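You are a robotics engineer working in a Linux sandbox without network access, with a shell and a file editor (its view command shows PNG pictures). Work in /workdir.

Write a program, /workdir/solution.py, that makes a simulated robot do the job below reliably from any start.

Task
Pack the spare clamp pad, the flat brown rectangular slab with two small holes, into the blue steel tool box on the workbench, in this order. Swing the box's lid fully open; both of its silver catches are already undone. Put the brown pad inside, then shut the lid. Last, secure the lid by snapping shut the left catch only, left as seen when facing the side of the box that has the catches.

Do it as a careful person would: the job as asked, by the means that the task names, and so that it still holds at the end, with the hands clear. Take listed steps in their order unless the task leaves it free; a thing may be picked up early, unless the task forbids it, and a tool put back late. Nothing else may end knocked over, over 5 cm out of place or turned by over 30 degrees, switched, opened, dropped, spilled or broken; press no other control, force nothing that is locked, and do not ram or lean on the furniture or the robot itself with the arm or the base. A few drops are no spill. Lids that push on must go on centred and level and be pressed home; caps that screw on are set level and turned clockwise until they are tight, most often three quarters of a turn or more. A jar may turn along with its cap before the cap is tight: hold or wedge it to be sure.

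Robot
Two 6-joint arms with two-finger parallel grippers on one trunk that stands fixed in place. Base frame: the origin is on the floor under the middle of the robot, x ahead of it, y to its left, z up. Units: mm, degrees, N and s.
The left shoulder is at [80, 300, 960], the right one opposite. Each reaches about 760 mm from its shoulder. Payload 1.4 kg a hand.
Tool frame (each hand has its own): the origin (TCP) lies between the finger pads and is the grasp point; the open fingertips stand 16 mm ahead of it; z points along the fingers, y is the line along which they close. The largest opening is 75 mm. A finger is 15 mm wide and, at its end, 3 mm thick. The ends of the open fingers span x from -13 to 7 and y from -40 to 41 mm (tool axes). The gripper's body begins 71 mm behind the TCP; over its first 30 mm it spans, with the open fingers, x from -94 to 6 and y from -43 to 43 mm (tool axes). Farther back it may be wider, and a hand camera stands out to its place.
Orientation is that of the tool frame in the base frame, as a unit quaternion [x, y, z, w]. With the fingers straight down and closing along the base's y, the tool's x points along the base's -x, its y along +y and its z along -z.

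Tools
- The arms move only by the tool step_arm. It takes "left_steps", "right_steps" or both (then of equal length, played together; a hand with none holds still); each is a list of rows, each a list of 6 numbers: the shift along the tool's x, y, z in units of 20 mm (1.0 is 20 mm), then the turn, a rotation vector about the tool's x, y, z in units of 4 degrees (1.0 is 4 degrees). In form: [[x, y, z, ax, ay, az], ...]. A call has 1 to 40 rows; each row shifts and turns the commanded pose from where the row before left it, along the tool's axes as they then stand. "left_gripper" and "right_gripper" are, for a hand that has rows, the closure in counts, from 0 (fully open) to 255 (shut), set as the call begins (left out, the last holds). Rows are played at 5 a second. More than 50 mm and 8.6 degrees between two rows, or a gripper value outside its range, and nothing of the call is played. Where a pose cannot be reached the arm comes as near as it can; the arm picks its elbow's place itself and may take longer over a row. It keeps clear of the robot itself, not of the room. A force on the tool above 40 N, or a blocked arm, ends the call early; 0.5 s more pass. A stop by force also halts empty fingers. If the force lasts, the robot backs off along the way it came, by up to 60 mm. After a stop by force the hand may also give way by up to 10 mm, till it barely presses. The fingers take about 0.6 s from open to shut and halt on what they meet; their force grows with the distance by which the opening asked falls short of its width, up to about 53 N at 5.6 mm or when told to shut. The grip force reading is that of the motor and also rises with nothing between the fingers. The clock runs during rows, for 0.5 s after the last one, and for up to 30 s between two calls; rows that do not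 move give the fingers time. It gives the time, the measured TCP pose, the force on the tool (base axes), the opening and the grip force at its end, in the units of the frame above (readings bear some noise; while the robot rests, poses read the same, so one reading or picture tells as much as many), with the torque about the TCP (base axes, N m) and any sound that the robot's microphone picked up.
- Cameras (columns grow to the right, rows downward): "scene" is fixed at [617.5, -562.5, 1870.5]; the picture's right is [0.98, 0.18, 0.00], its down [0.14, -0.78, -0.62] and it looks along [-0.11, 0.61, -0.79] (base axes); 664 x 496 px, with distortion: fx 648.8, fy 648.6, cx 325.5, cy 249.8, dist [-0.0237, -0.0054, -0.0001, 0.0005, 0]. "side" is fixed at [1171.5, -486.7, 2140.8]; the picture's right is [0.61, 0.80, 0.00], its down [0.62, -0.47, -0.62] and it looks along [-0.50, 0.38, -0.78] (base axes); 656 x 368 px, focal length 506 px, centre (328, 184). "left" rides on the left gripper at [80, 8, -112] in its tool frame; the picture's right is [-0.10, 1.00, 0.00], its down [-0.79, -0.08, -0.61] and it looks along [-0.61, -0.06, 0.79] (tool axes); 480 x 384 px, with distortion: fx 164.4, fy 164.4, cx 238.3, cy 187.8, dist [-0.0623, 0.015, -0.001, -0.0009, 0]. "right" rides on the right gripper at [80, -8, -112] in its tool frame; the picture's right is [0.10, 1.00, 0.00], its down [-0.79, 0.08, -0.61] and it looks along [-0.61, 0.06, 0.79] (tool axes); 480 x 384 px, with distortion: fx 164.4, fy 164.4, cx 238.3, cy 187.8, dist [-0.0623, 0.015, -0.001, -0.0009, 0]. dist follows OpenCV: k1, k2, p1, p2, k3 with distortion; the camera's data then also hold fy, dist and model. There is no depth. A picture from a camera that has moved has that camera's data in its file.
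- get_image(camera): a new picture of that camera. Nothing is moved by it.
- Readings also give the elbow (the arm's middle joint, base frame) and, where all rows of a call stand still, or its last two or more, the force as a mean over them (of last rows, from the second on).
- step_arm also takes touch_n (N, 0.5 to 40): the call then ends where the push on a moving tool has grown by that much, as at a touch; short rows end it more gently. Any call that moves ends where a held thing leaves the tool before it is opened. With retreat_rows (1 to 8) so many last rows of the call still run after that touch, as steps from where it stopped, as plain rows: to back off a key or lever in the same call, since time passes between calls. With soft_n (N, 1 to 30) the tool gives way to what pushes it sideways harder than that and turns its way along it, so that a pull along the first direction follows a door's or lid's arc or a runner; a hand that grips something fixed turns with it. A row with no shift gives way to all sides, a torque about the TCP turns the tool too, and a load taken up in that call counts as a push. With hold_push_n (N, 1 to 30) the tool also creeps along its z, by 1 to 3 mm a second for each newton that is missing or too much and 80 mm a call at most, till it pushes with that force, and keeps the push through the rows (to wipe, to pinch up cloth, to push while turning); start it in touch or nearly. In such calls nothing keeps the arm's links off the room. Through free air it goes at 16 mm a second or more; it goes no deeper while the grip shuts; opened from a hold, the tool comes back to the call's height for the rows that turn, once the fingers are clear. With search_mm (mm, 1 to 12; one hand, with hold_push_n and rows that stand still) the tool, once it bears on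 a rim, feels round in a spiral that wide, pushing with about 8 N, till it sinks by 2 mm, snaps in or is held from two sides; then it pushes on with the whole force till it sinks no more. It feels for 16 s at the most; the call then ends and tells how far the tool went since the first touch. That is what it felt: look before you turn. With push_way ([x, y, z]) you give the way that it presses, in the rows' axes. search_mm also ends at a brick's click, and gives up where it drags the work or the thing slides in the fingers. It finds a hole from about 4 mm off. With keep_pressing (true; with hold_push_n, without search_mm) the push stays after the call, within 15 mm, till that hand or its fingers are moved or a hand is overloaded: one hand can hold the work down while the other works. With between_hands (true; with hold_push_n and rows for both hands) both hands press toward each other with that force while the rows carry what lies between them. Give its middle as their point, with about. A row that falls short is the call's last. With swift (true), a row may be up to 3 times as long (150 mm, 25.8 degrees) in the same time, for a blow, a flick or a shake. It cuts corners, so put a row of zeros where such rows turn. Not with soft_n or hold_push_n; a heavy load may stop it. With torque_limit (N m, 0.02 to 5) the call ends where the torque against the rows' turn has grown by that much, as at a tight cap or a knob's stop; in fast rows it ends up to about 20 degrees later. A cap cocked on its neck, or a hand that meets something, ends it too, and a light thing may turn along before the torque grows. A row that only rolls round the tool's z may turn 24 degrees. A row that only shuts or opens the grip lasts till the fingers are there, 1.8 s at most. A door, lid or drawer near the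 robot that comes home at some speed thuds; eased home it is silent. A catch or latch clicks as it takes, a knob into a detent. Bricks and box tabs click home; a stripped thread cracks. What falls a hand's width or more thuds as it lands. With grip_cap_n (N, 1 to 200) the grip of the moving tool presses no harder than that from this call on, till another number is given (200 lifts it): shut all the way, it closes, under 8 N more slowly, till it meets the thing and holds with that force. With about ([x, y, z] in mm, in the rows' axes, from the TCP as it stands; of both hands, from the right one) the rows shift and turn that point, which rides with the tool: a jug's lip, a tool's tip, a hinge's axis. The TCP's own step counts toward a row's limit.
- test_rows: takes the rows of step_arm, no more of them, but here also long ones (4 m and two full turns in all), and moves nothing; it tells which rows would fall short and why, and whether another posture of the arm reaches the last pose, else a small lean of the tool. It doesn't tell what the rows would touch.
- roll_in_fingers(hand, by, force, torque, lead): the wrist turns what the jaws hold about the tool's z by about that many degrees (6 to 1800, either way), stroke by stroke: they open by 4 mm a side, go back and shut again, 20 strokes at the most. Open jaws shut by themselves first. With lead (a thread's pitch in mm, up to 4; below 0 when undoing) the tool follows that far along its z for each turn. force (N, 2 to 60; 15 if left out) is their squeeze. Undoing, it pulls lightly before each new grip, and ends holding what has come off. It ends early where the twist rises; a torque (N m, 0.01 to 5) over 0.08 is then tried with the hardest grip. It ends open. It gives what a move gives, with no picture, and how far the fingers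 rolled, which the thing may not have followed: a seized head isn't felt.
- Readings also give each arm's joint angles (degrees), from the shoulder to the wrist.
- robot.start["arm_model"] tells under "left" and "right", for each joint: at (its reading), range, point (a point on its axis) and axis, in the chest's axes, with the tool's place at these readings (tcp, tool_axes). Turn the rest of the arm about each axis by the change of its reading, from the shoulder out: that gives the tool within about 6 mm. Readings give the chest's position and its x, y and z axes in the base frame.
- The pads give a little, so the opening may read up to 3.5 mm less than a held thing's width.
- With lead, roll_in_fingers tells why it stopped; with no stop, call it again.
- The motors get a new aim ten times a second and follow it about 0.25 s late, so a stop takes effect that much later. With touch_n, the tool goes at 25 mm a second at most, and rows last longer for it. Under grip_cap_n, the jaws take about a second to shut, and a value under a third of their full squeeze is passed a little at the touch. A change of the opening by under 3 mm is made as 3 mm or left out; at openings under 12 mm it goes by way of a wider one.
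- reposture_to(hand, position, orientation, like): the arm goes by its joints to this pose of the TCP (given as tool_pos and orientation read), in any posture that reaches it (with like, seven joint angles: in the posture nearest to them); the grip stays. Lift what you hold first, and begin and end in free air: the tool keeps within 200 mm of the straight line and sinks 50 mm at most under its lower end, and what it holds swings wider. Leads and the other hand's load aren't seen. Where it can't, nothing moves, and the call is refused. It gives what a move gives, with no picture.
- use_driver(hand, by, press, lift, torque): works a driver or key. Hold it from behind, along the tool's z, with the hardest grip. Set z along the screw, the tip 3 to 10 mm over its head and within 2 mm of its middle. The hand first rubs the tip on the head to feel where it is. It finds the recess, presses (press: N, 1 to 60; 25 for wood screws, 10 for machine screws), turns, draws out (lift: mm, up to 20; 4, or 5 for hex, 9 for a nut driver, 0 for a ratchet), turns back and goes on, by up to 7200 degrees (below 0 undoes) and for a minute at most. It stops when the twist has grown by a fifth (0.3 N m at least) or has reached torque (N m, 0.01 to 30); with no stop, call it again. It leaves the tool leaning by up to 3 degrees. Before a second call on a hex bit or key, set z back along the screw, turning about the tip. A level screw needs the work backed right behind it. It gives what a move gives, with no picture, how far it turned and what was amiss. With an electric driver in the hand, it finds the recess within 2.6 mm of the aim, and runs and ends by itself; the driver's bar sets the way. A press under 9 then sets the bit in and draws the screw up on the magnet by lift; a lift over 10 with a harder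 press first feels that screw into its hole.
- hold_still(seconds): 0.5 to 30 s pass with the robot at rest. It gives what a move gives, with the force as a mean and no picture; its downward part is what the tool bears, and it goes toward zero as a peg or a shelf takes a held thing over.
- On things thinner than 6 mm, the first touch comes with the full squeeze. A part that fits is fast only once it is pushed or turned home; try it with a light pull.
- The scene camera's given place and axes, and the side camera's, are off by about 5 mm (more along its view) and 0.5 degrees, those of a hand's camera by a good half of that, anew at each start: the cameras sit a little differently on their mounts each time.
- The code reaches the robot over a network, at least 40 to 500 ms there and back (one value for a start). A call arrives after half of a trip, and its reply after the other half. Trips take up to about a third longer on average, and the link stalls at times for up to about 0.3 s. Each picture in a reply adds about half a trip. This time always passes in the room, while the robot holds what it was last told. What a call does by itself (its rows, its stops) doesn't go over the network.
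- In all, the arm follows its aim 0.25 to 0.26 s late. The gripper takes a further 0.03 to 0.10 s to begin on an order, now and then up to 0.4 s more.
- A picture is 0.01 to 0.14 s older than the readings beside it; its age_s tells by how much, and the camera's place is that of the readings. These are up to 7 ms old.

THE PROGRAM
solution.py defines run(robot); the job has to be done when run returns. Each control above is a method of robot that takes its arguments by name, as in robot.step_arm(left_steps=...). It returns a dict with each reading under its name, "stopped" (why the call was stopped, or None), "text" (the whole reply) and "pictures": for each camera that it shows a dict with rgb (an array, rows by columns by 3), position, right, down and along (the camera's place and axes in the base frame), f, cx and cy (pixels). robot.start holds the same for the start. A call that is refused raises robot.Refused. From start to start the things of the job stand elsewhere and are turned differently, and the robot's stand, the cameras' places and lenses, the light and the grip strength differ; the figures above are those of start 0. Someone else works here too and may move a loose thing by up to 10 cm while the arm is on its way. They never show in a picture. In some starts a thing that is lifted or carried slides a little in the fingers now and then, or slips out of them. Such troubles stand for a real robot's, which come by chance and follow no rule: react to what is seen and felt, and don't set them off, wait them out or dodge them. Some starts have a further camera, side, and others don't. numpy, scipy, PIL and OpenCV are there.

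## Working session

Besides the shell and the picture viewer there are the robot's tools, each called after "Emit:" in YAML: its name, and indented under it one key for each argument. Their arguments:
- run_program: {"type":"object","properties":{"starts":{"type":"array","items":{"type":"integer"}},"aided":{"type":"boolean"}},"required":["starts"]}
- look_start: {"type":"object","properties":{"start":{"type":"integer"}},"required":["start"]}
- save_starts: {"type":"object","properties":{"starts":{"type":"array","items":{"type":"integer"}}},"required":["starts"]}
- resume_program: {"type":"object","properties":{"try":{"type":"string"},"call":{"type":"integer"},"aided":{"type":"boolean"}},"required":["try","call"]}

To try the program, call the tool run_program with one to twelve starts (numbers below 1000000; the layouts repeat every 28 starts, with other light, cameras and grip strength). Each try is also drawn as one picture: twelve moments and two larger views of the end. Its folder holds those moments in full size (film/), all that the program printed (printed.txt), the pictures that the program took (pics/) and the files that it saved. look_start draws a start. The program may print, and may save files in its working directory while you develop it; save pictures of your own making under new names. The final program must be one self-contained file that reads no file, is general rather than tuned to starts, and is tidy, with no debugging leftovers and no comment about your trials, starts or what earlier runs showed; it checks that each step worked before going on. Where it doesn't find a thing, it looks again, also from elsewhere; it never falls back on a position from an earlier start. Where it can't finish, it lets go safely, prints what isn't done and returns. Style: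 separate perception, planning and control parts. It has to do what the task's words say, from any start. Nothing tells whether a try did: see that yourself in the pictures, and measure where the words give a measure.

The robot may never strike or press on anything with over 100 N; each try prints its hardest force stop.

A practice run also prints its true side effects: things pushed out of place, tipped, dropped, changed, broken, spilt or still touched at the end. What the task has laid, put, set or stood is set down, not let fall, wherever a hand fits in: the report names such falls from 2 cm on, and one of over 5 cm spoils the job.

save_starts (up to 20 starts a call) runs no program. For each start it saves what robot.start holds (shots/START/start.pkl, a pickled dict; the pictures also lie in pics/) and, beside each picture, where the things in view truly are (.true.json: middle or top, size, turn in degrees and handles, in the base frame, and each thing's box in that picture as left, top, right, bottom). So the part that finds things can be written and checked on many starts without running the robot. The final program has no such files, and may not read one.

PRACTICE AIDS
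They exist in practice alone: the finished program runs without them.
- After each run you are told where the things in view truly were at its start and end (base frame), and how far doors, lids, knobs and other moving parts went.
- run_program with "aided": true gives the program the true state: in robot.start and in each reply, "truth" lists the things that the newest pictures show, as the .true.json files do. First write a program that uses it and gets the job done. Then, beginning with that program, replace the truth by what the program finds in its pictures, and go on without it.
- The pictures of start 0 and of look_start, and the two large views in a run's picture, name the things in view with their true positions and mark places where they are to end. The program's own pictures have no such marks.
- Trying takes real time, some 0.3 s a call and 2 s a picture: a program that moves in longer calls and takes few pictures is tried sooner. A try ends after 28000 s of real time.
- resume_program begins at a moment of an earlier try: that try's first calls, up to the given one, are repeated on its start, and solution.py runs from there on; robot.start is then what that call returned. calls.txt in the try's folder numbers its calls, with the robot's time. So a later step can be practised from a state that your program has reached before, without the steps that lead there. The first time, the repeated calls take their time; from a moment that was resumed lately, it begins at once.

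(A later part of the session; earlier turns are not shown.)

Emit:
run_program:
  starts: [868001,868004,868006,868009,868019,868023,868024,868027,868000,868002,868003,868005]

```text
start 868001: the program ran to its end; ended at 373 s after 159 calls; force stops 0; side effects: none; picture: runs/030_start868001/film.png
truly, at the start (base frame, mm): tool box lid middle [655.0, 238.0, 1051.0], turned to -0.0 degrees (shut 0.0, open 100.0); spare clamp pad middle [559.0, 79.0, 909.0], turned 152.0 degrees; tool box middle [655.0, 241.0, 962.0], turned 0.0 degrees; tool box left catch middle [514.0, 135.0, 984.0], turned to 80.0 degrees (shut 0.0, open 80.0); washer middle [540.0, -230.0, 901.0], turned -90.0 degrees; washer middle [540.0, -195.0, 901.0], turned -90.0 degrees; washer middle [540.0, -160.0, 901.0], turned -90.0 degrees; washer middle [575.0, -195.0, 901.0], turned -90.0 degrees; washer middle [575.0, -160.0, 901.0], turned -90.0 degrees; measuring jug middle [700.0, -320.0, 972.0], turned 110.0 degrees; bolt middle [720.0, -160.0, 909.0], turned -98.0 degrees; right workbench drawer middle [648.0, -49.0, 778.0], slid to 0.0 (shut 0.0, open 415.0); bolt middle [752.0, -160.0, 909.0], turned -92.0 degrees; bolt middle [784.0, -160.0, 909.0], turned -86.0 degrees; bolt middle [816.0, -160.0, 909.0], turned -80.0 degrees
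truly, at the end (base frame, mm): tool box lid middle [656.0, 239.0, 1051.0], turned to -0.0 degrees (shut 0.0, open 100.0); spare clamp pad middle [652.0, 237.0, 912.0], turned -177.0 degrees; tool box middle [656.0, 242.0, 962.0], turned 0.0 degrees; tool box left catch middle [535.0, 136.0, 1019.0], turned to 0.0 degrees (shut 0.0, open 80.0); washer middle [540.0, -230.0, 901.0], turned -90.0 degrees; washer middle [540.0, -195.0, 901.0], turned -90.0 degrees; washer middle [575.0, -195.0, 901.0], turned -90.0 degrees; washer middle [540.0, -160.0, 901.0], turned -90.0 degrees; washer middle [575.0, -160.0, 901.0], turned -90.0 degrees; measuring jug middle [700.0, -320.0, 972.0], turned 110.0 degrees; marker pen middle [670.0, 600.0, 909.0], turned -82.0 degrees
truly, parts that move: tool box lid turns from 0 (shut) to 100 (open) degrees: -0 at the start, -0 to 100 on the way, -0 at the end; tool box left catch turns from 0 (shut) to 80 (open) degrees: 80 at the start, -0 to 80 on the way, 0 at the end; right workbench drawer slides from 0 (shut) to 415 (open) mm: 0 at the start, 0 to 0 on the way, 0 at the end; tool box right catch turns from 0 (shut) to 80 (open) degrees: 80 at the start, 80 to 80 on the way, 80 at the end
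Setback: the pad has slipped out of the fingers
Done.

start 868004: the program ran to its end; ended at 332 s after 126 calls; force stops 0; side effects: none; picture: runs/030_start868004/film.png
truly, at the start (base frame, mm): tool box lid middle [604.0, 301.0, 1060.0], turned to -0.0 degrees (shut 0.0, open 100.0); spare clamp pad middle [530.0, 130.0, 909.0], turned -128.0 degrees; tool box middle [604.0, 297.0, 971.0], turned 0.0 degrees; tool box left catch middle [463.0, 193.0, 1002.0], turned to 80.0 degrees (shut 0.0, open 80.0); washer middle [490.0, -180.0, 901.0], turned -90.0 degrees; washer middle [490.0, -145.0, 901.0], turned -90.0 degrees; washer middle [490.0, -110.0, 901.0], turned -90.0 degrees; washer middle [525.0, -145.0, 901.0], turned -90.0 degrees; washer middle [525.0, -110.0, 901.0], turned -90.0 degrees; measuring jug middle [650.0, -270.0, 972.0], turned 110.0 degrees; bolt middle [670.0, -110.0, 909.0], turned -98.0 degrees; right workbench drawer middle [598.0, 1.0, 778.0], slid to 0.0 (shut 0.0, open 415.0); bolt middle [702.0, -110.0, 909.0], turned -92.0 degrees; marker pen middle [620.0, 650.0, 909.0], turned -82.0 degrees
truly, at the end (base frame, mm): tool box lid middle [606.0, 298.0, 1051.0], turned to -0.0 degrees (shut 0.0, open 100.0); spare clamp pad middle [664.0, 302.0, 912.0], turned -178.0 degrees; tool box middle [606.0, 302.0, 962.0], turned 0.0 degrees; tool box left catch middle [486.0, 195.0, 1019.0], turned to 0.0 degrees (shut 0.0, open 80.0); washer middle [490.0, -180.0, 901.0], turned -90.0 degrees; washer middle [490.0, -145.0, 901.0], turned -90.0 degrees; measuring jug middle [650.0, -270.0, 972.0], turned 110.0 degrees; washer middle [525.0, -145.0, 901.0], turned -90.0 degrees; washer middle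 [490.0, -110.0, 901.0], turned -90.0 degrees; washer middle [525.0, -110.0, 901.0], turned -90.0 degrees; marker pen middle [620.0, 650.0, 909.0], turned -82.0 degrees
truly, parts that move: tool box lid turns from 0 (shut) to 100 (open) degrees: -0 at the start, -0 to 100 on the way, -0 at the end; tool box left catch turns from 0 (shut) to 80 (open) degrees: 80 at the start, -0 to 80 on the way, 0 at the end; right workbench drawer slides from 0 (shut) to 415 (open) mm: 0 at the start, 0 to 0 on the way, 0 at the end; left workbench drawer slides from 0 (shut) to 415 (open) mm: 0 at the start, 0 to 0 on the way, 0 at the end; tool box right catch turns from 0 (shut) to 80 (open) degrees: 79.9 at the start, 79.9 to 80 on the way, 80 at the end
Done.

start 868006: the program ran to its end; ended at 384 s after 169 calls; force stops 0; side effects: none; picture: runs/030_start868006/film.png
truly, at the start (base frame, mm): tool box lid middle [704.0, 1.0, 1060.0], turned to -0.0 degrees (shut 0.0, open 100.0); spare clamp pad middle [567.0, -161.0, 909.0], turned 47.0 degrees; tool box middle [704.0, -4.0, 971.0], turned -1.0 degrees; tool box left catch middle [562.0, -106.0, 1003.0], turned to 80.0 degrees (shut 0.0, open 80.0); washer middle [590.0, -410.0, 901.0], turned -90.0 degrees; washer middle [590.0, -445.0, 901.0], turned -90.0 degrees; washer middle [625.0, -410.0, 901.0], turned -90.0 degrees; washer middle [590.0, -480.0, 901.0], turned -90.0 degrees; washer middle [625.0, -445.0, 901.0], turned -90.0 degrees; right workbench drawer middle [698.0, -299.0, 778.0], slid to 0.0 (shut 0.0, open 415.0); left workbench drawer middle [698.0, 359.0, 778.0], slid to 0.0 (shut 0.0, open 415.0); marker pen middle [720.0, 350.0, 909.0], turned -82.0 degrees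; parts scale tare button middle [624.0, 575.0, 919.0], slid to -0.0 (shut 0.0, open 2.0); bolt middle [770.0, -410.0, 909.0], turned -98.0 degrees; bolt middle [802.0, -410.0, 909.0], turned -92.0 degrees; sponge middle [830.0, 230.0, 916.0]
truly, at the end (base frame, mm): tool box lid middle [704.0, -14.0, 1051.0], turned to -0.0 degrees (shut 0.0, open 100.0); spare clamp pad middle [666.0, -15.0, 912.0], turned 20.0 degrees; tool box middle [704.0, -11.0, 962.0], turned -1.0 degrees; tool box left catch middle [582.0, -115.0, 1019.0], turned to 0.0 degrees (shut 0.0, open 80.0); washer middle [590.0, -410.0, 901.0], turned -90.0 degrees; washer middle [590.0, -445.0, 901.0], turned -90.0 degrees; washer middle [590.0, -480.0, 901.0], turned -90.0 degrees; washer middle [625.0, -410.0, 901.0], turned -90.0 degrees; washer middle [625.0, -445.0, 901.0], turned -90.0 degrees; parts scale tare button middle [624.0, 575.0, 919.0], slid to -0.0 (shut 0.0, open 2.0); marker pen middle [720.0, 350.0, 909.0], turned -82.0 degrees
truly, parts that move: tool box lid turns from 0 (shut) to 100 (open) degrees: -0 at the start, -0 to 100 on the way, -0 at the end; tool box left catch turns from 0 (shut) to 80 (open) degrees: 80 at the start, -0 to 80 on the way, 0 at the end; right workbench drawer slides from 0 (shut) to 415 (open) mm: 0 at the start, 0 to 0 on the way, 0 at the end; left workbench drawer slides from 0 (shut) to 415 (open) mm: 0 at the start, 0 to 0 on the way, 0 at the end; parts scale tare button slides from 0 (shut) to 2 (open) mm: -0 at the start, -0 to -0 on the way, -0 at the end; tool box right catch turns from 0 (shut) to 80 (open) degrees: 80 at the start, 80 to 80 on the way, 80 at the end
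Setback: the pad has slipped out of the fingers
Done.

start 868009: the program ran to its end; ended at 311 s after 121 calls; force stops 0; side effects: none; picture: runs/030_start868009/film.png
truly, at the start (base frame, mm): tool box lid middle [655.0, 38.0, 1051.0], turned to -0.0 degrees (shut 0.0, open 100.0); spare clamp pad middle [518.0, -153.0, 909.0], turned -113.0 degrees; tool box middle [655.0, 41.0, 962.0], turned 0.0 degrees; tool box left catch middle [514.0, -65.0, 984.0], turned to 80.0 degrees (shut 0.0, open 80.0); washer middle [540.0, -360.0, 901.0], turned -90.0 degrees; washer middle [540.0, -395.0, 901.0], turned -90.0 degrees; washer middle [575.0, -360.0, 901.0], turned -90.0 degrees; washer middle [540.0, -430.0, 901.0], turned -90.0 degrees; washer middle [575.0, -395.0, 901.0], turned -90.0 degrees; right workbench drawer middle [648.0, -249.0, 778.0], slid to 0.0 (shut 0.0, open 415.0); marker pen middle [670.0, 400.0, 909.0], turned -82.0 degrees; left workbench drawer middle [648.0, 409.0, 778.0], slid to 0.0 (shut 0.0, open 415.0); bolt middle [720.0, -360.0, 909.0], turned -98.0 degrees; bolt middle [752.0, -360.0, 909.0], turned -92.0 degrees; sponge middle [780.0, 280.0, 916.0]; measuring jug middle [700.0, -520.0, 972.0], turned 110.0 degrees
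truly, at the end (base frame, mm): tool box lid middle [655.0, 38.0, 1051.0], turned to -0.0 degrees (shut 0.0, open 100.0); spare clamp pad middle [606.0, 34.0, 912.0], turned -158.0 degrees; tool box middle [655.0, 42.0, 962.0], turned 0.0 degrees; tool box left catch middle [535.0, -65.0, 1019.0], turned to 0.0 degrees (shut 0.0, open 80.0); washer middle [540.0, -395.0, 901.0], turned -90.0 degrees; washer middle [540.0, -430.0, 901.0], turned -90.0 degrees; washer middle [540.0, -360.0, 901.0], turned -90.0 degrees; washer middle [575.0, -395.0, 901.0], turned -90.0 degrees; washer middle [575.0, -360.0, 901.0], turned -90.0 degrees; marker pen middle [670.0, 400.0, 909.0], turned -82.0 degrees; measuring jug middle [700.0, -520.0, 972.0], turned 110.0 degrees; bolt middle [720.0, -360.0, 909.0], turned -98.0 degrees; left workbench drawer middle [648.0, 409.0, 778.0], slid to 0.0 (shut 0.0, open 415.0)
truly, parts that move: tool box lid turns from 0 (shut) to 100 (open) degrees: -0 at the start, -0 to 100 on the way, -0 at the end; tool box left catch turns from 0 (shut) to 80 (open) degrees: 80 at the start, -0 to 80 on the way, 0 at the end; right workbench drawer slides from 0 (shut) to 415 (open) mm: 0 at the start, 0 to 0 on the way, 0 at the end; left workbench drawer slides from 0 (shut) to 415 (open) mm: 0 at the start, 0 to 0 on the way, 0 at the end; parts scale tare button slides from 0 (shut) to 2 (open) mm: -0 at the start, -0 to -0 on the way, -0 at the end; tool box right catch turns from 0 (shut) to 80 (open) degrees: 80 at the start, 80 to 80 on the way, 80 at the end
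Done.

start 868019: the program ran to its end; ended at 278 s after 119 calls; force stops 0; side effects: none; picture: runs/030_start868019/film.png
truly, at the start (base frame, mm): tool box lid middle [655.0, 38.0, 1051.0], turned to -0.0 degrees (shut 0.0, open 100.0); spare clamp pad middle [513.0, -162.0, 909.0], turned 56.0 degrees; tool box middle [655.0, 41.0, 962.0], turned 0.0 degrees; tool box left catch middle [514.0, -65.0, 984.0], turned to 80.0 degrees (shut 0.0, open 80.0); washer middle [540.0, -360.0, 901.0], turned -90.0 degrees; washer middle [540.0, -395.0, 901.0], turned -90.0 degrees; washer middle [575.0, -360.0, 901.0], turned -90.0 degrees; washer middle [540.0, -430.0, 901.0], turned -90.0 degrees; washer middle [575.0, -395.0, 901.0], turned -90.0 degrees; right workbench drawer middle [648.0, -249.0, 778.0], slid to 0.0 (shut 0.0, open 415.0); marker pen middle [670.0, 400.0, 909.0], turned -82.0 degrees; left workbench drawer middle [648.0, 409.0, 778.0], slid to 0.0 (shut 0.0, open 415.0); bolt middle [720.0, -360.0, 909.0], turned -98.0 degrees; bolt middle [752.0, -360.0, 909.0], turned -92.0 degrees; parts scale tare button middle [574.0, 625.0, 919.0], slid to -0.0 (shut 0.0, open 2.0); sponge middle [780.0, 280.0, 916.0]
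truly, at the end (base frame, mm): tool box lid middle [655.0, 38.0, 1051.0], turned to -0.0 degrees (shut 0.0, open 100.0); spare clamp pad middle [618.0, 41.0, 912.0], turned 25.0 degrees; tool box middle [655.0, 41.0, 962.0], turned 0.0 degrees; tool box left catch middle [535.0, -65.0, 1019.0], turned to 0.0 degrees (shut 0.0, open 80.0); washer middle [540.0, -395.0, 901.0], turned -90.0 degrees; washer middle [540.0, -430.0, 901.0], turned -90.0 degrees; washer middle [540.0, -360.0, 901.0], turned -90.0 degrees; washer middle [575.0, -395.0, 901.0], turned -90.0 degrees; washer middle [575.0, -360.0, 901.0], turned -90.0 degrees; marker pen middle [670.0, 400.0, 909.0], turned -82.0 degrees; measuring jug middle [700.0, -520.0, 972.0], turned 110.0 degrees; bolt middle [720.0, -360.0, 909.0], turned -98.0 degrees
truly, parts that move: tool box lid turns from 0 (shut) to 100 (open) degrees: -0 at the start, -0 to 100 on the way, -0 at the end; tool box left catch turns from 0 (shut) to 80 (open) degrees: 80 at the start, -0 to 80 on the way, 0 at the end; right workbench drawer slides from 0 (shut) to 415 (open) mm: 0 at the start, 0 to 0 on the way, 0 at the end; left workbench drawer slides from 0 (shut) to 415 (open) mm: 0 at the start, 0 to 0 on the way, 0 at the end; parts scale tare button slides from 0 (shut) to 2 (open) mm: -0 at the start, -0 to -0 on the way, -0 at the end; tool box right catch turns from 0 (shut) to 80 (open) degrees: 80 at the start, 80 to 80 on the way, 80 at the end
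Done.

start 868023: the program ran to its end; ended at 306 s after 132 calls; force stops 0; side effects: none; picture: runs/030_start868023/film.png
truly, at the start (base frame, mm): tool box lid middle [655.0, 138.0, 1051.0], turned to -0.0 degrees (shut 0.0, open 100.0); spare clamp pad middle [581.0, -38.0, 909.0], turned 178.0 degrees; tool box middle [655.0, 141.0, 962.0], turned 0.0 degrees; tool box left catch middle [514.0, 35.0, 984.0], turned to 80.0 degrees (shut 0.0, open 80.0); washer middle [540.0, -295.0, 901.0], turned -90.0 degrees; washer middle [540.0, -330.0, 901.0], turned -90.0 degrees; washer middle [540.0, -260.0, 901.0], turned -90.0 degrees; washer middle [575.0, -295.0, 901.0], turned -90.0 degrees; washer middle [575.0, -260.0, 901.0], turned -90.0 degrees; right workbench drawer middle [648.0, -149.0, 778.0], slid to 0.0 (shut 0.0, open 415.0); bolt middle [720.0, -260.0, 909.0], turned -98.0 degrees; measuring jug middle [700.0, -420.0, 972.0], turned 110.0 degrees; bolt middle [752.0, -260.0, 909.0], turned -92.0 degrees; bolt middle [784.0, -260.0, 909.0], turned -86.0 degrees; left workbench drawer middle [648.0, 509.0, 778.0], slid to 0.0 (shut 0.0, open 415.0); marker pen middle [670.0, 500.0, 909.0], turned -82.0 degrees
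truly, at the end (base frame, mm): tool box lid middle [655.0, 138.0, 1051.0], turned to -0.0 degrees (shut 0.0, open 100.0); spare clamp pad middle [652.0, 141.0, 912.0], turned 164.0 degrees; tool box middle [655.0, 142.0, 962.0], turned 0.0 degrees; tool box left catch middle [535.0, 35.0, 1019.0], turned to 0.0 degrees (shut 0.0, open 80.0); washer middle [540.0, -330.0, 901.0], turned -90.0 degrees; washer middle [540.0, -295.0, 901.0], turned -90.0 degrees; washer middle [540.0, -260.0, 901.0], turned -90.0 degrees; washer middle [575.0, -295.0, 901.0], turned -90.0 degrees; washer middle [575.0, -260.0, 901.0], turned -90.0 degrees; measuring jug middle [700.0, -420.0, 972.0], turned 110.0 degrees; marker pen middle [670.0, 500.0, 909.0], turned -82.0 degrees
truly, parts that move: tool box lid turns from 0 (shut) to 100 (open) degrees: -0 at the start, -0 to 100 on the way, -0 at the end; tool box left catch turns from 0 (shut) to 80 (open) degrees: 80 at the start, -0 to 80 on the way, 0 at the end; right workbench drawer slides from 0 (shut) to 415 (open) mm: 0 at the start, 0 to 0 on the way, 0 at the end; left workbench drawer slides from 0 (shut) to 415 (open) mm: 0 at the start, 0 to 0 on the way, 0 at the end; parts scale tare button slides from 0 (shut) to 2 (open) mm: -0 at the start, -0 to -0 on the way, -0 at the end; tool box right catch turns from 0 (shut) to 80 (open) degrees: 80 at the start, 80 to 80 on the way, 80 at the end
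Done.

start 868024: the program ran to its end; ended at 436 s after 188 calls; force stops 0; side effects: none; picture: runs/030_start868024/film.png
truly, at the start (base frame, mm): tool box lid middle [655.0, 6.0, 1061.0], turned to -0.0 degrees (shut 0.0, open 100.0); spare clamp pad middle [539.0, -120.0, 909.0], turned -164.0 degrees; tool box middle [655.0, 0.0, 972.0], turned -1.0 degrees; tool box left catch middle [512.0, -100.0, 1005.0], turned to 79.8 degrees (shut 0.0, open 80.0); washer middle [540.0, -410.0, 901.0], turned -90.0 degrees; washer middle [540.0, -445.0, 901.0], turned -90.0 degrees; washer middle [575.0, -410.0, 901.0], turned -90.0 degrees; washer middle [575.0, -445.0, 901.0], turned -90.0 degrees; washer middle [540.0, -480.0, 901.0], turned -90.0 degrees; right workbench drawer middle [648.0, -299.0, 778.0], slid to 0.0 (shut 0.0, open 415.0); marker pen middle [670.0, 350.0, 909.0], turned -82.0 degrees; left workbench drawer middle [648.0, 359.0, 778.0], slid to 0.0 (shut 0.0, open 415.0); parts scale tare button middle [574.0, 575.0, 919.0], slid to -0.0 (shut 0.0, open 2.0); bolt middle [720.0, -410.0, 909.0], turned -98.0 degrees; bolt middle [752.0, -410.0, 909.0], turned -92.0 degrees; sponge middle [780.0, 230.0, 916.0]
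truly, at the end (base frame, mm): tool box lid middle [656.0, -10.0, 1051.0], turned to -0.0 degrees (shut 0.0, open 100.0); spare clamp pad middle [650.0, -2.0, 912.0], turned -162.0 degrees; tool box middle [656.0, -7.0, 962.0], turned -1.0 degrees; tool box left catch middle [533.0, -110.0, 1019.0], turned to 0.0 degrees (shut 0.0, open 80.0); washer middle [540.0, -410.0, 901.0], turned -90.0 degrees; washer middle [540.0, -445.0, 901.0], turned -90.0 degrees; washer middle [540.0, -480.0, 901.0], turned -90.0 degrees; washer middle [575.0, -410.0, 901.0], turned -90.0 degrees; washer middle [575.0, -445.0, 901.0], turned -90.0 degrees; marker pen middle [670.0, 350.0, 909.0], turned -82.0 degrees; measuring jug middle [700.0, -570.0, 972.0], turned 110.0 degrees; bolt middle [720.0, -410.0, 909.0], turned -98.0 degrees; parts scale middle [660.0, 630.0, 909.0], turned -90.0 degrees; left workbench drawer middle [648.0, 359.0, 778.0], slid to 0.0 (shut 0.0, open 415.0)
truly, parts that move: tool box lid turns from 0 (shut) to 100 (open) degrees: -0 at the start, -0 to 100 on the way, -0 at the end; tool box left catch turns from 0 (shut) to 80 (open) degrees: 79.8 at the start, -0 to 80 on the way, 0 at the end; right workbench drawer slides from 0 (shut) to 415 (open) mm: 0 at the start, 0 to 0 on the way, 0 at the end; left workbench drawer slides from 0 (shut) to 415 (open) mm: 0 at the start, 0 to 0 on the way, 0 at the end; parts scale tare button slides from 0 (shut) to 2 (open) mm: -0 at the start, -0 to -0 on the way, -0 at the end; tool box right catch turns from 0 (shut) to 80 (open) degrees: 80 at the start, 80 to 80 on the way, 80 at the end
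Done.

start 868027: the program ran to its end; ended at 340 s after 142 calls; force stops 0; side effects: none; picture: runs/030_start868027/film.png
truly, at the start (base frame, mm): tool box lid middle [605.0, 138.0, 1051.0], turned to -0.0 degrees (shut 0.0, open 100.0); spare clamp pad middle [563.0, -167.0, 909.0], turned 109.0 degrees; tool box middle [605.0, 141.0, 962.0], turned 0.0 degrees; tool box left catch middle [464.0, 35.0, 984.0], turned to 80.0 degrees (shut 0.0, open 80.0); washer middle [490.0, -295.0, 901.0], turned -90.0 degrees; washer middle [490.0, -330.0, 901.0], turned -90.0 degrees; washer middle [490.0, -260.0, 901.0], turned -90.0 degrees; washer middle [525.0, -295.0, 901.0], turned -90.0 degrees; washer middle [525.0, -260.0, 901.0], turned -90.0 degrees; right workbench drawer middle [598.0, -149.0, 778.0], slid to 0.0 (shut 0.0, open 415.0); bolt middle [670.0, -260.0, 909.0], turned -98.0 degrees; marker pen middle [620.0, 500.0, 909.0], turned -82.0 degrees; left workbench drawer middle [598.0, 509.0, 778.0], slid to 0.0 (shut 0.0, open 415.0); measuring jug middle [650.0, -420.0, 972.0], turned 110.0 degrees; bolt middle [702.0, -260.0, 909.0], turned -92.0 degrees; bolt middle [734.0, -260.0, 909.0], turned -86.0 degrees
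truly, at the end (base frame, mm): tool box lid middle [606.0, 139.0, 1051.0], turned to -0.0 degrees (shut 0.0, open 100.0); spare clamp pad middle [629.0, 141.0, 912.0], turned 168.0 degrees; tool box middle [606.0, 142.0, 962.0], turned 0.0 degrees; tool box left catch middle [485.0, 36.0, 1019.0], turned to 0.0 degrees (shut 0.0, open 80.0); washer middle [490.0, -330.0, 901.0], turned -90.0 degrees; washer middle [490.0, -295.0, 901.0], turned -90.0 degrees; washer middle [490.0, -260.0, 901.0], turned -90.0 degrees; washer middle [525.0, -295.0, 901.0], turned -90.0 degrees; washer middle [525.0, -260.0, 901.0], turned -90.0 degrees; measuring jug middle [650.0, -420.0, 972.0], turned 110.0 degrees; marker pen middle [620.0, 500.0, 909.0], turned -82.0 degrees; bolt middle [670.0, -260.0, 909.0], turned -98.0 degrees; left workbench drawer middle [598.0, 509.0, 778.0], slid to 0.0 (shut 0.0, open 415.0); sponge middle [730.0, 380.0, 916.0]; bolt middle [702.0, -260.0, 909.0], turned -92.0 degrees
truly, parts that move: tool box lid turns from 0 (shut) to 100 (open) degrees: -0 at the start, -0 to 100 on the way, -0 at the end; tool box left catch turns from 0 (shut) to 80 (open) degrees: 80 at the start, -0 to 80 on the way, 0 at the end; right workbench drawer slides from 0 (shut) to 415 (open) mm: 0 at the start, 0 to 0 on the way, 0 at the end; left workbench drawer slides from 0 (shut) to 415 (open) mm: 0 at the start, 0 to 0 on the way, 0 at the end; parts scale tare button slides from 0 (shut) to 2 (open) mm: -0 at the start, -0 to -0 on the way, -0 at the end; tool box right catch turns from 0 (shut) to 80 (open) degrees: 80 at the start, 80 to 80 on the way, 80 at the end
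Done.

start 868000: the program ran to its end; ended at 281 s after 118 calls; force stops 0; side effects: none; picture: runs/030_start868000/film.png
truly, at the start (base frame, mm): tool box lid middle [655.0, 38.0, 1051.0], turned to -0.0 degrees (shut 0.0, open 100.0); spare clamp pad middle [582.0, -142.0, 909.0], turned -1.0 degrees; tool box middle [655.0, 41.0, 962.0], turned 0.0 degrees; tool box left catch middle [514.0, -65.0, 984.0], turned to 80.0 degrees (shut 0.0, open 80.0); washer middle [540.0, -360.0, 901.0], turned -90.0 degrees; washer middle [540.0, -395.0, 901.0], turned -90.0 degrees; washer middle [575.0, -360.0, 901.0], turned -90.0 degrees; washer middle [540.0, -430.0, 901.0], turned -90.0 degrees; washer middle [575.0, -395.0, 901.0], turned -90.0 degrees; right workbench drawer middle [648.0, -249.0, 778.0], slid to 0.0 (shut 0.0, open 415.0); marker pen middle [670.0, 400.0, 909.0], turned -82.0 degrees; left workbench drawer middle [648.0, 409.0, 778.0], slid to 0.0 (shut 0.0, open 415.0); parts scale tare button middle [574.0, 625.0, 919.0], slid to -0.0 (shut 0.0, open 2.0); sponge middle [780.0, 280.0, 916.0]; measuring jug middle [700.0, -520.0, 972.0], turned 110.0 degrees; inspection stamp middle [780.0, 480.0, 939.0], turned -90.0 degrees
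truly, at the end (base frame, mm): tool box lid middle [655.0, 38.0, 1051.0], turned to -0.0 degrees (shut 0.0, open 100.0); spare clamp pad middle [607.0, 48.0, 912.0], turned 29.0 degrees; tool box middle [655.0, 41.0, 962.0], turned 0.0 degrees; tool box left catch middle [535.0, -65.0, 1019.0], turned to 0.0 degrees (shut 0.0, open 80.0); washer middle [540.0, -395.0, 901.0], turned -90.0 degrees; washer middle [540.0, -430.0, 901.0], turned -90.0 degrees; washer middle [540.0, -360.0, 901.0], turned -90.0 degrees; washer middle [575.0, -395.0, 901.0], turned -90.0 degrees; washer middle [575.0, -360.0, 901.0], turned -90.0 degrees; parts scale tare button middle [574.0, 625.0, 919.0], slid to -0.0 (shut 0.0, open 2.0); marker pen middle [670.0, 400.0, 909.0], turned -82.0 degrees; measuring jug middle [700.0, -520.0, 972.0], turned 110.0 degrees; bolt middle [720.0, -360.0, 909.0], turned -98.0 degrees; left workbench drawer middle [648.0, 409.0, 778.0], slid to 0.0 (shut 0.0, open 415.0)
truly, parts that move: tool box lid turns from 0 (shut) to 100 (open) degrees: -0 at the start, -0 to 100 on the way, -0 at the end; tool box left catch turns from 0 (shut) to 80 (open) degrees: 80 at the start, -0 to 80 on the way, 0 at the end; right workbench drawer slides from 0 (shut) to 415 (open) mm: 0 at the start, 0 to 0 on the way, 0 at the end; left workbench drawer slides from 0 (shut) to 415 (open) mm: 0 at the start, 0 to 0 on the way, 0 at the end; parts scale tare button slides from 0 (shut) to 2 (open) mm: -0 at the start, -0 to -0 on the way, -0 at the end; tool box right catch turns from 0 (shut) to 80 (open) degrees: 80 at the start, 80 to 80 on the way, 80 at the end
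Done.

start 868002: the program ran to its end; ended at 343 s after 132 calls; force stops 0; side effects: none; picture: runs/030_start868002/film.png
truly, at the start (base frame, mm): tool box lid middle [655.0, 138.0, 1051.0], turned to -0.0 degrees (shut 0.0, open 100.0); spare clamp pad middle [483.0, -219.0, 909.0], turned -90.0 degrees; tool box middle [655.0, 141.0, 962.0], turned 0.0 degrees; tool box left catch middle [514.0, 35.0, 984.0], turned to 80.0 degrees (shut 0.0, open 80.0); washer middle [540.0, -295.0, 901.0], turned -90.0 degrees; washer middle [540.0, -330.0, 901.0], turned -90.0 degrees; washer middle [540.0, -260.0, 901.0], turned -90.0 degrees; washer middle [575.0, -295.0, 901.0], turned -90.0 degrees; washer middle [575.0, -260.0, 901.0], turned -90.0 degrees; right workbench drawer middle [648.0, -149.0, 778.0], slid to 0.0 (shut 0.0, open 415.0); left workbench drawer middle [648.0, 509.0, 778.0], slid to 0.0 (shut 0.0, open 415.0); marker pen middle [670.0, 500.0, 909.0], turned -82.0 degrees; bolt middle [720.0, -260.0, 909.0], turned -98.0 degrees; measuring jug middle [700.0, -420.0, 972.0], turned 110.0 degrees; bolt middle [752.0, -260.0, 909.0], turned -92.0 degrees
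truly, at the end (base frame, mm): tool box lid middle [655.0, 138.0, 1051.0], turned to -0.0 degrees (shut 0.0, open 100.0); spare clamp pad middle [659.0, 135.0, 912.0], turned 179.0 degrees; tool box middle [655.0, 142.0, 962.0], turned 0.0 degrees; tool box left catch middle [535.0, 35.0, 1019.0], turned to 0.0 degrees (shut 0.0, open 80.0); washer middle [540.0, -330.0, 901.0], turned -90.0 degrees; washer middle [540.0, -295.0, 901.0], turned -90.0 degrees; washer middle [540.0, -260.0, 901.0], turned -90.0 degrees; washer middle [575.0, -295.0, 901.0], turned -90.0 degrees; washer middle [575.0, -260.0, 901.0], turned -90.0 degrees; measuring jug middle [700.0, -420.0, 972.0], turned 110.0 degrees; marker pen middle [670.0, 500.0, 909.0], turned -82.0 degrees; parts scale tare button middle [574.0, 725.0, 919.0], slid to -0.0 (shut 0.0, open 2.0)
truly, parts that move: tool box lid turns from 0 (shut) to 100 (open) degrees: -0 at the start, -0 to 100 on the way, -0 at the end; tool box left catch turns from 0 (shut) to 80 (open) degrees: 80 at the start, -0 to 80 on the way, 0 at the end; right workbench drawer slides from 0 (shut) to 415 (open) mm: 0 at the start, 0 to 0 on the way, 0 at the end; left workbench drawer slides from 0 (shut) to 415 (open) mm: 0 at the start, 0 to 0 on the way, 0 at the end; parts scale tare button slides from 0 (shut) to 2 (open) mm: -0 at the start, -0 to -0 on the way, -0 at the end; tool box right catch turns from 0 (shut) to 80 (open) degrees: 80 at the start, 80 to 80 on the way, 80 at the end
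Done.

start 868003: the program ran to its end; ended at 308 s after 126 calls; force stops 0; side effects: none; picture: runs/030_start868003/film.png
truly, at the start (base frame, mm): tool box lid middle [655.0, 38.0, 1051.0], turned to -0.0 degrees (shut 0.0, open 100.0); spare clamp pad middle [622.0, -179.0, 909.0], turned -136.0 degrees; tool box middle [655.0, 41.0, 962.0], turned 0.0 degrees; tool box left catch middle [514.0, -65.0, 984.0], turned to 80.0 degrees (shut 0.0, open 80.0); washer middle [540.0, -360.0, 901.0], turned -90.0 degrees; washer middle [540.0, -395.0, 901.0], turned -90.0 degrees; washer middle [575.0, -360.0, 901.0], turned -90.0 degrees; washer middle [540.0, -430.0, 901.0], turned -90.0 degrees; washer middle [575.0, -395.0, 901.0], turned -90.0 degrees; right workbench drawer middle [648.0, -249.0, 778.0], slid to 0.0 (shut 0.0, open 415.0); marker pen middle [670.0, 400.0, 909.0], turned -82.0 degrees; left workbench drawer middle [648.0, 409.0, 778.0], slid to 0.0 (shut 0.0, open 415.0); bolt middle [720.0, -360.0, 909.0], turned -98.0 degrees; bolt middle [752.0, -360.0, 909.0], turned -92.0 degrees; parts scale tare button middle [574.0, 625.0, 919.0], slid to -0.0 (shut 0.0, open 2.0); sponge middle [780.0, 280.0, 916.0]
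truly, at the end (base frame, mm): tool box lid middle [655.0, 38.0, 1051.0], turned to -0.0 degrees (shut 0.0, open 100.0); spare clamp pad middle [608.0, 28.0, 912.0], turned -161.0 degrees; tool box middle [655.0, 41.0, 962.0], turned 0.0 degrees; tool box left catch middle [535.0, -65.0, 1019.0], turned to 0.0 degrees (shut 0.0, open 80.0); washer middle [540.0, -395.0, 901.0], turned -90.0 degrees; washer middle [540.0, -430.0, 901.0], turned -90.0 degrees; washer middle [540.0, -360.0, 901.0], turned -90.0 degrees; washer middle [575.0, -395.0, 901.0], turned -90.0 degrees; washer middle [575.0, -360.0, 901.0], turned -90.0 degrees; parts scale tare button middle [574.0, 625.0, 919.0], slid to -0.0 (shut 0.0, open 2.0); marker pen middle [670.0, 400.0, 909.0], turned -82.0 degrees; measuring jug middle [700.0, -520.0, 972.0], turned 110.0 degrees; bolt middle [720.0, -360.0, 909.0], turned -98.0 degrees
truly, parts that move: tool box lid turns from 0 (shut) to 100 (open) degrees: -0 at the start, -0 to 100 on the way, -0 at the end; tool box left catch turns from 0 (shut) to 80 (open) degrees: 80 at the start, -0 to 80 on the way, 0 at the end; right workbench drawer slides from 0 (shut) to 415 (open) mm: 0 at the start, 0 to 0 on the way, 0 at the end; left workbench drawer slides from 0 (shut) to 415 (open) mm: 0 at the start, 0 to 0 on the way, 0 at the end; parts scale tare button slides from 0 (shut) to 2 (open) mm: -0 at the start, -0 to -0 on the way, -0 at the end; tool box right catch turns from 0 (shut) to 80 (open) degrees: 80 at the start, 80 to 80 on the way, 80 at the end
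Done.

start 868005: the program ran to its end; ended at 313 s after 138 calls; force stops 0; side effects: none; picture: runs/030_start868005/film.png
truly, at the start (base frame, mm): tool box lid middle [605.0, 88.0, 1051.0], turned to -0.0 degrees (shut 0.0, open 100.0); spare clamp pad middle [495.0, -129.0, 909.0], turned 122.0 degrees; tool box middle [605.0, 91.0, 962.0], turned 0.0 degrees; tool box left catch middle [464.0, -15.0, 984.0], turned to 80.0 degrees (shut 0.0, open 80.0); washer middle [490.0, -310.0, 901.0], turned -90.0 degrees; washer middle [490.0, -345.0, 901.0], turned -90.0 degrees; washer middle [490.0, -380.0, 901.0], turned -90.0 degrees; washer middle [525.0, -310.0, 901.0], turned -90.0 degrees; washer middle [525.0, -345.0, 901.0], turned -90.0 degrees; right workbench drawer middle [598.0, -199.0, 778.0], slid to 0.0 (shut 0.0, open 415.0); marker pen middle [620.0, 450.0, 909.0], turned -82.0 degrees; left workbench drawer middle [598.0, 459.0, 778.0], slid to 0.0 (shut 0.0, open 415.0); bolt middle [670.0, -310.0, 909.0], turned -98.0 degrees; bolt middle [702.0, -310.0, 909.0], turned -92.0 degrees; measuring jug middle [650.0, -470.0, 972.0], turned 110.0 degrees; sponge middle [730.0, 330.0, 916.0]
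truly, at the end (base frame, mm): tool box lid middle [605.0, 88.0, 1051.0], turned to -0.0 degrees (shut 0.0, open 100.0); spare clamp pad middle [610.0, 94.0, 912.0], turned -173.0 degrees; tool box middle [605.0, 91.0, 962.0], turned 0.0 degrees; tool box left catch middle [485.0, -15.0, 1019.0], turned to 0.0 degrees (shut 0.0, open 80.0); washer middle [490.0, -380.0, 901.0], turned -90.0 degrees; washer middle [490.0, -345.0, 901.0], turned -90.0 degrees; washer middle [490.0, -310.0, 901.0], turned -90.0 degrees; washer middle [525.0, -345.0, 901.0], turned -90.0 degrees; washer middle [525.0, -310.0, 901.0], turned -90.0 degrees; marker pen middle [620.0, 450.0, 909.0], turned -82.0 degrees; measuring jug middle [650.0, -470.0, 972.0], turned 110.0 degrees; parts scale tare button middle [524.0, 675.0, 919.0], slid to -0.0 (shut 0.0, open 2.0); bolt middle [670.0, -310.0, 909.0], turned -98.0 degrees; left workbench drawer middle [598.0, 459.0, 778.0], slid to 0.0 (shut 0.0, open 415.0); bolt middle [702.0, -310.0, 909.0], turned -92.0 degrees; sponge middle [730.0, 330.0, 916.0]
truly, parts that move: tool box lid turns from 0 (shut) to 100 (open) degrees: -0 at the start, -0 to 100 on the way, -0 at the end; tool box left catch turns from 0 (shut) to 80 (open) degrees: 80 at the start, -0 to 80 on the way, 0 at the end; right workbench drawer slides from 0 (shut) to 415 (open) mm: 0 at the start, 0 to 0 on the way, 0 at the end; left workbench drawer slides from 0 (shut) to 415 (open) mm: 0 at the start, 0 to 0 on the way, 0 at the end; parts scale tare button slides from 0 (shut) to 2 (open) mm: -0 at the start, -0 to -0 on the way, -0 at the end; tool box right catch turns from 0 (shut) to 80 (open) degrees: 80 at the start, 80 to 80 on the way, 80 at the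 end
Done.
```

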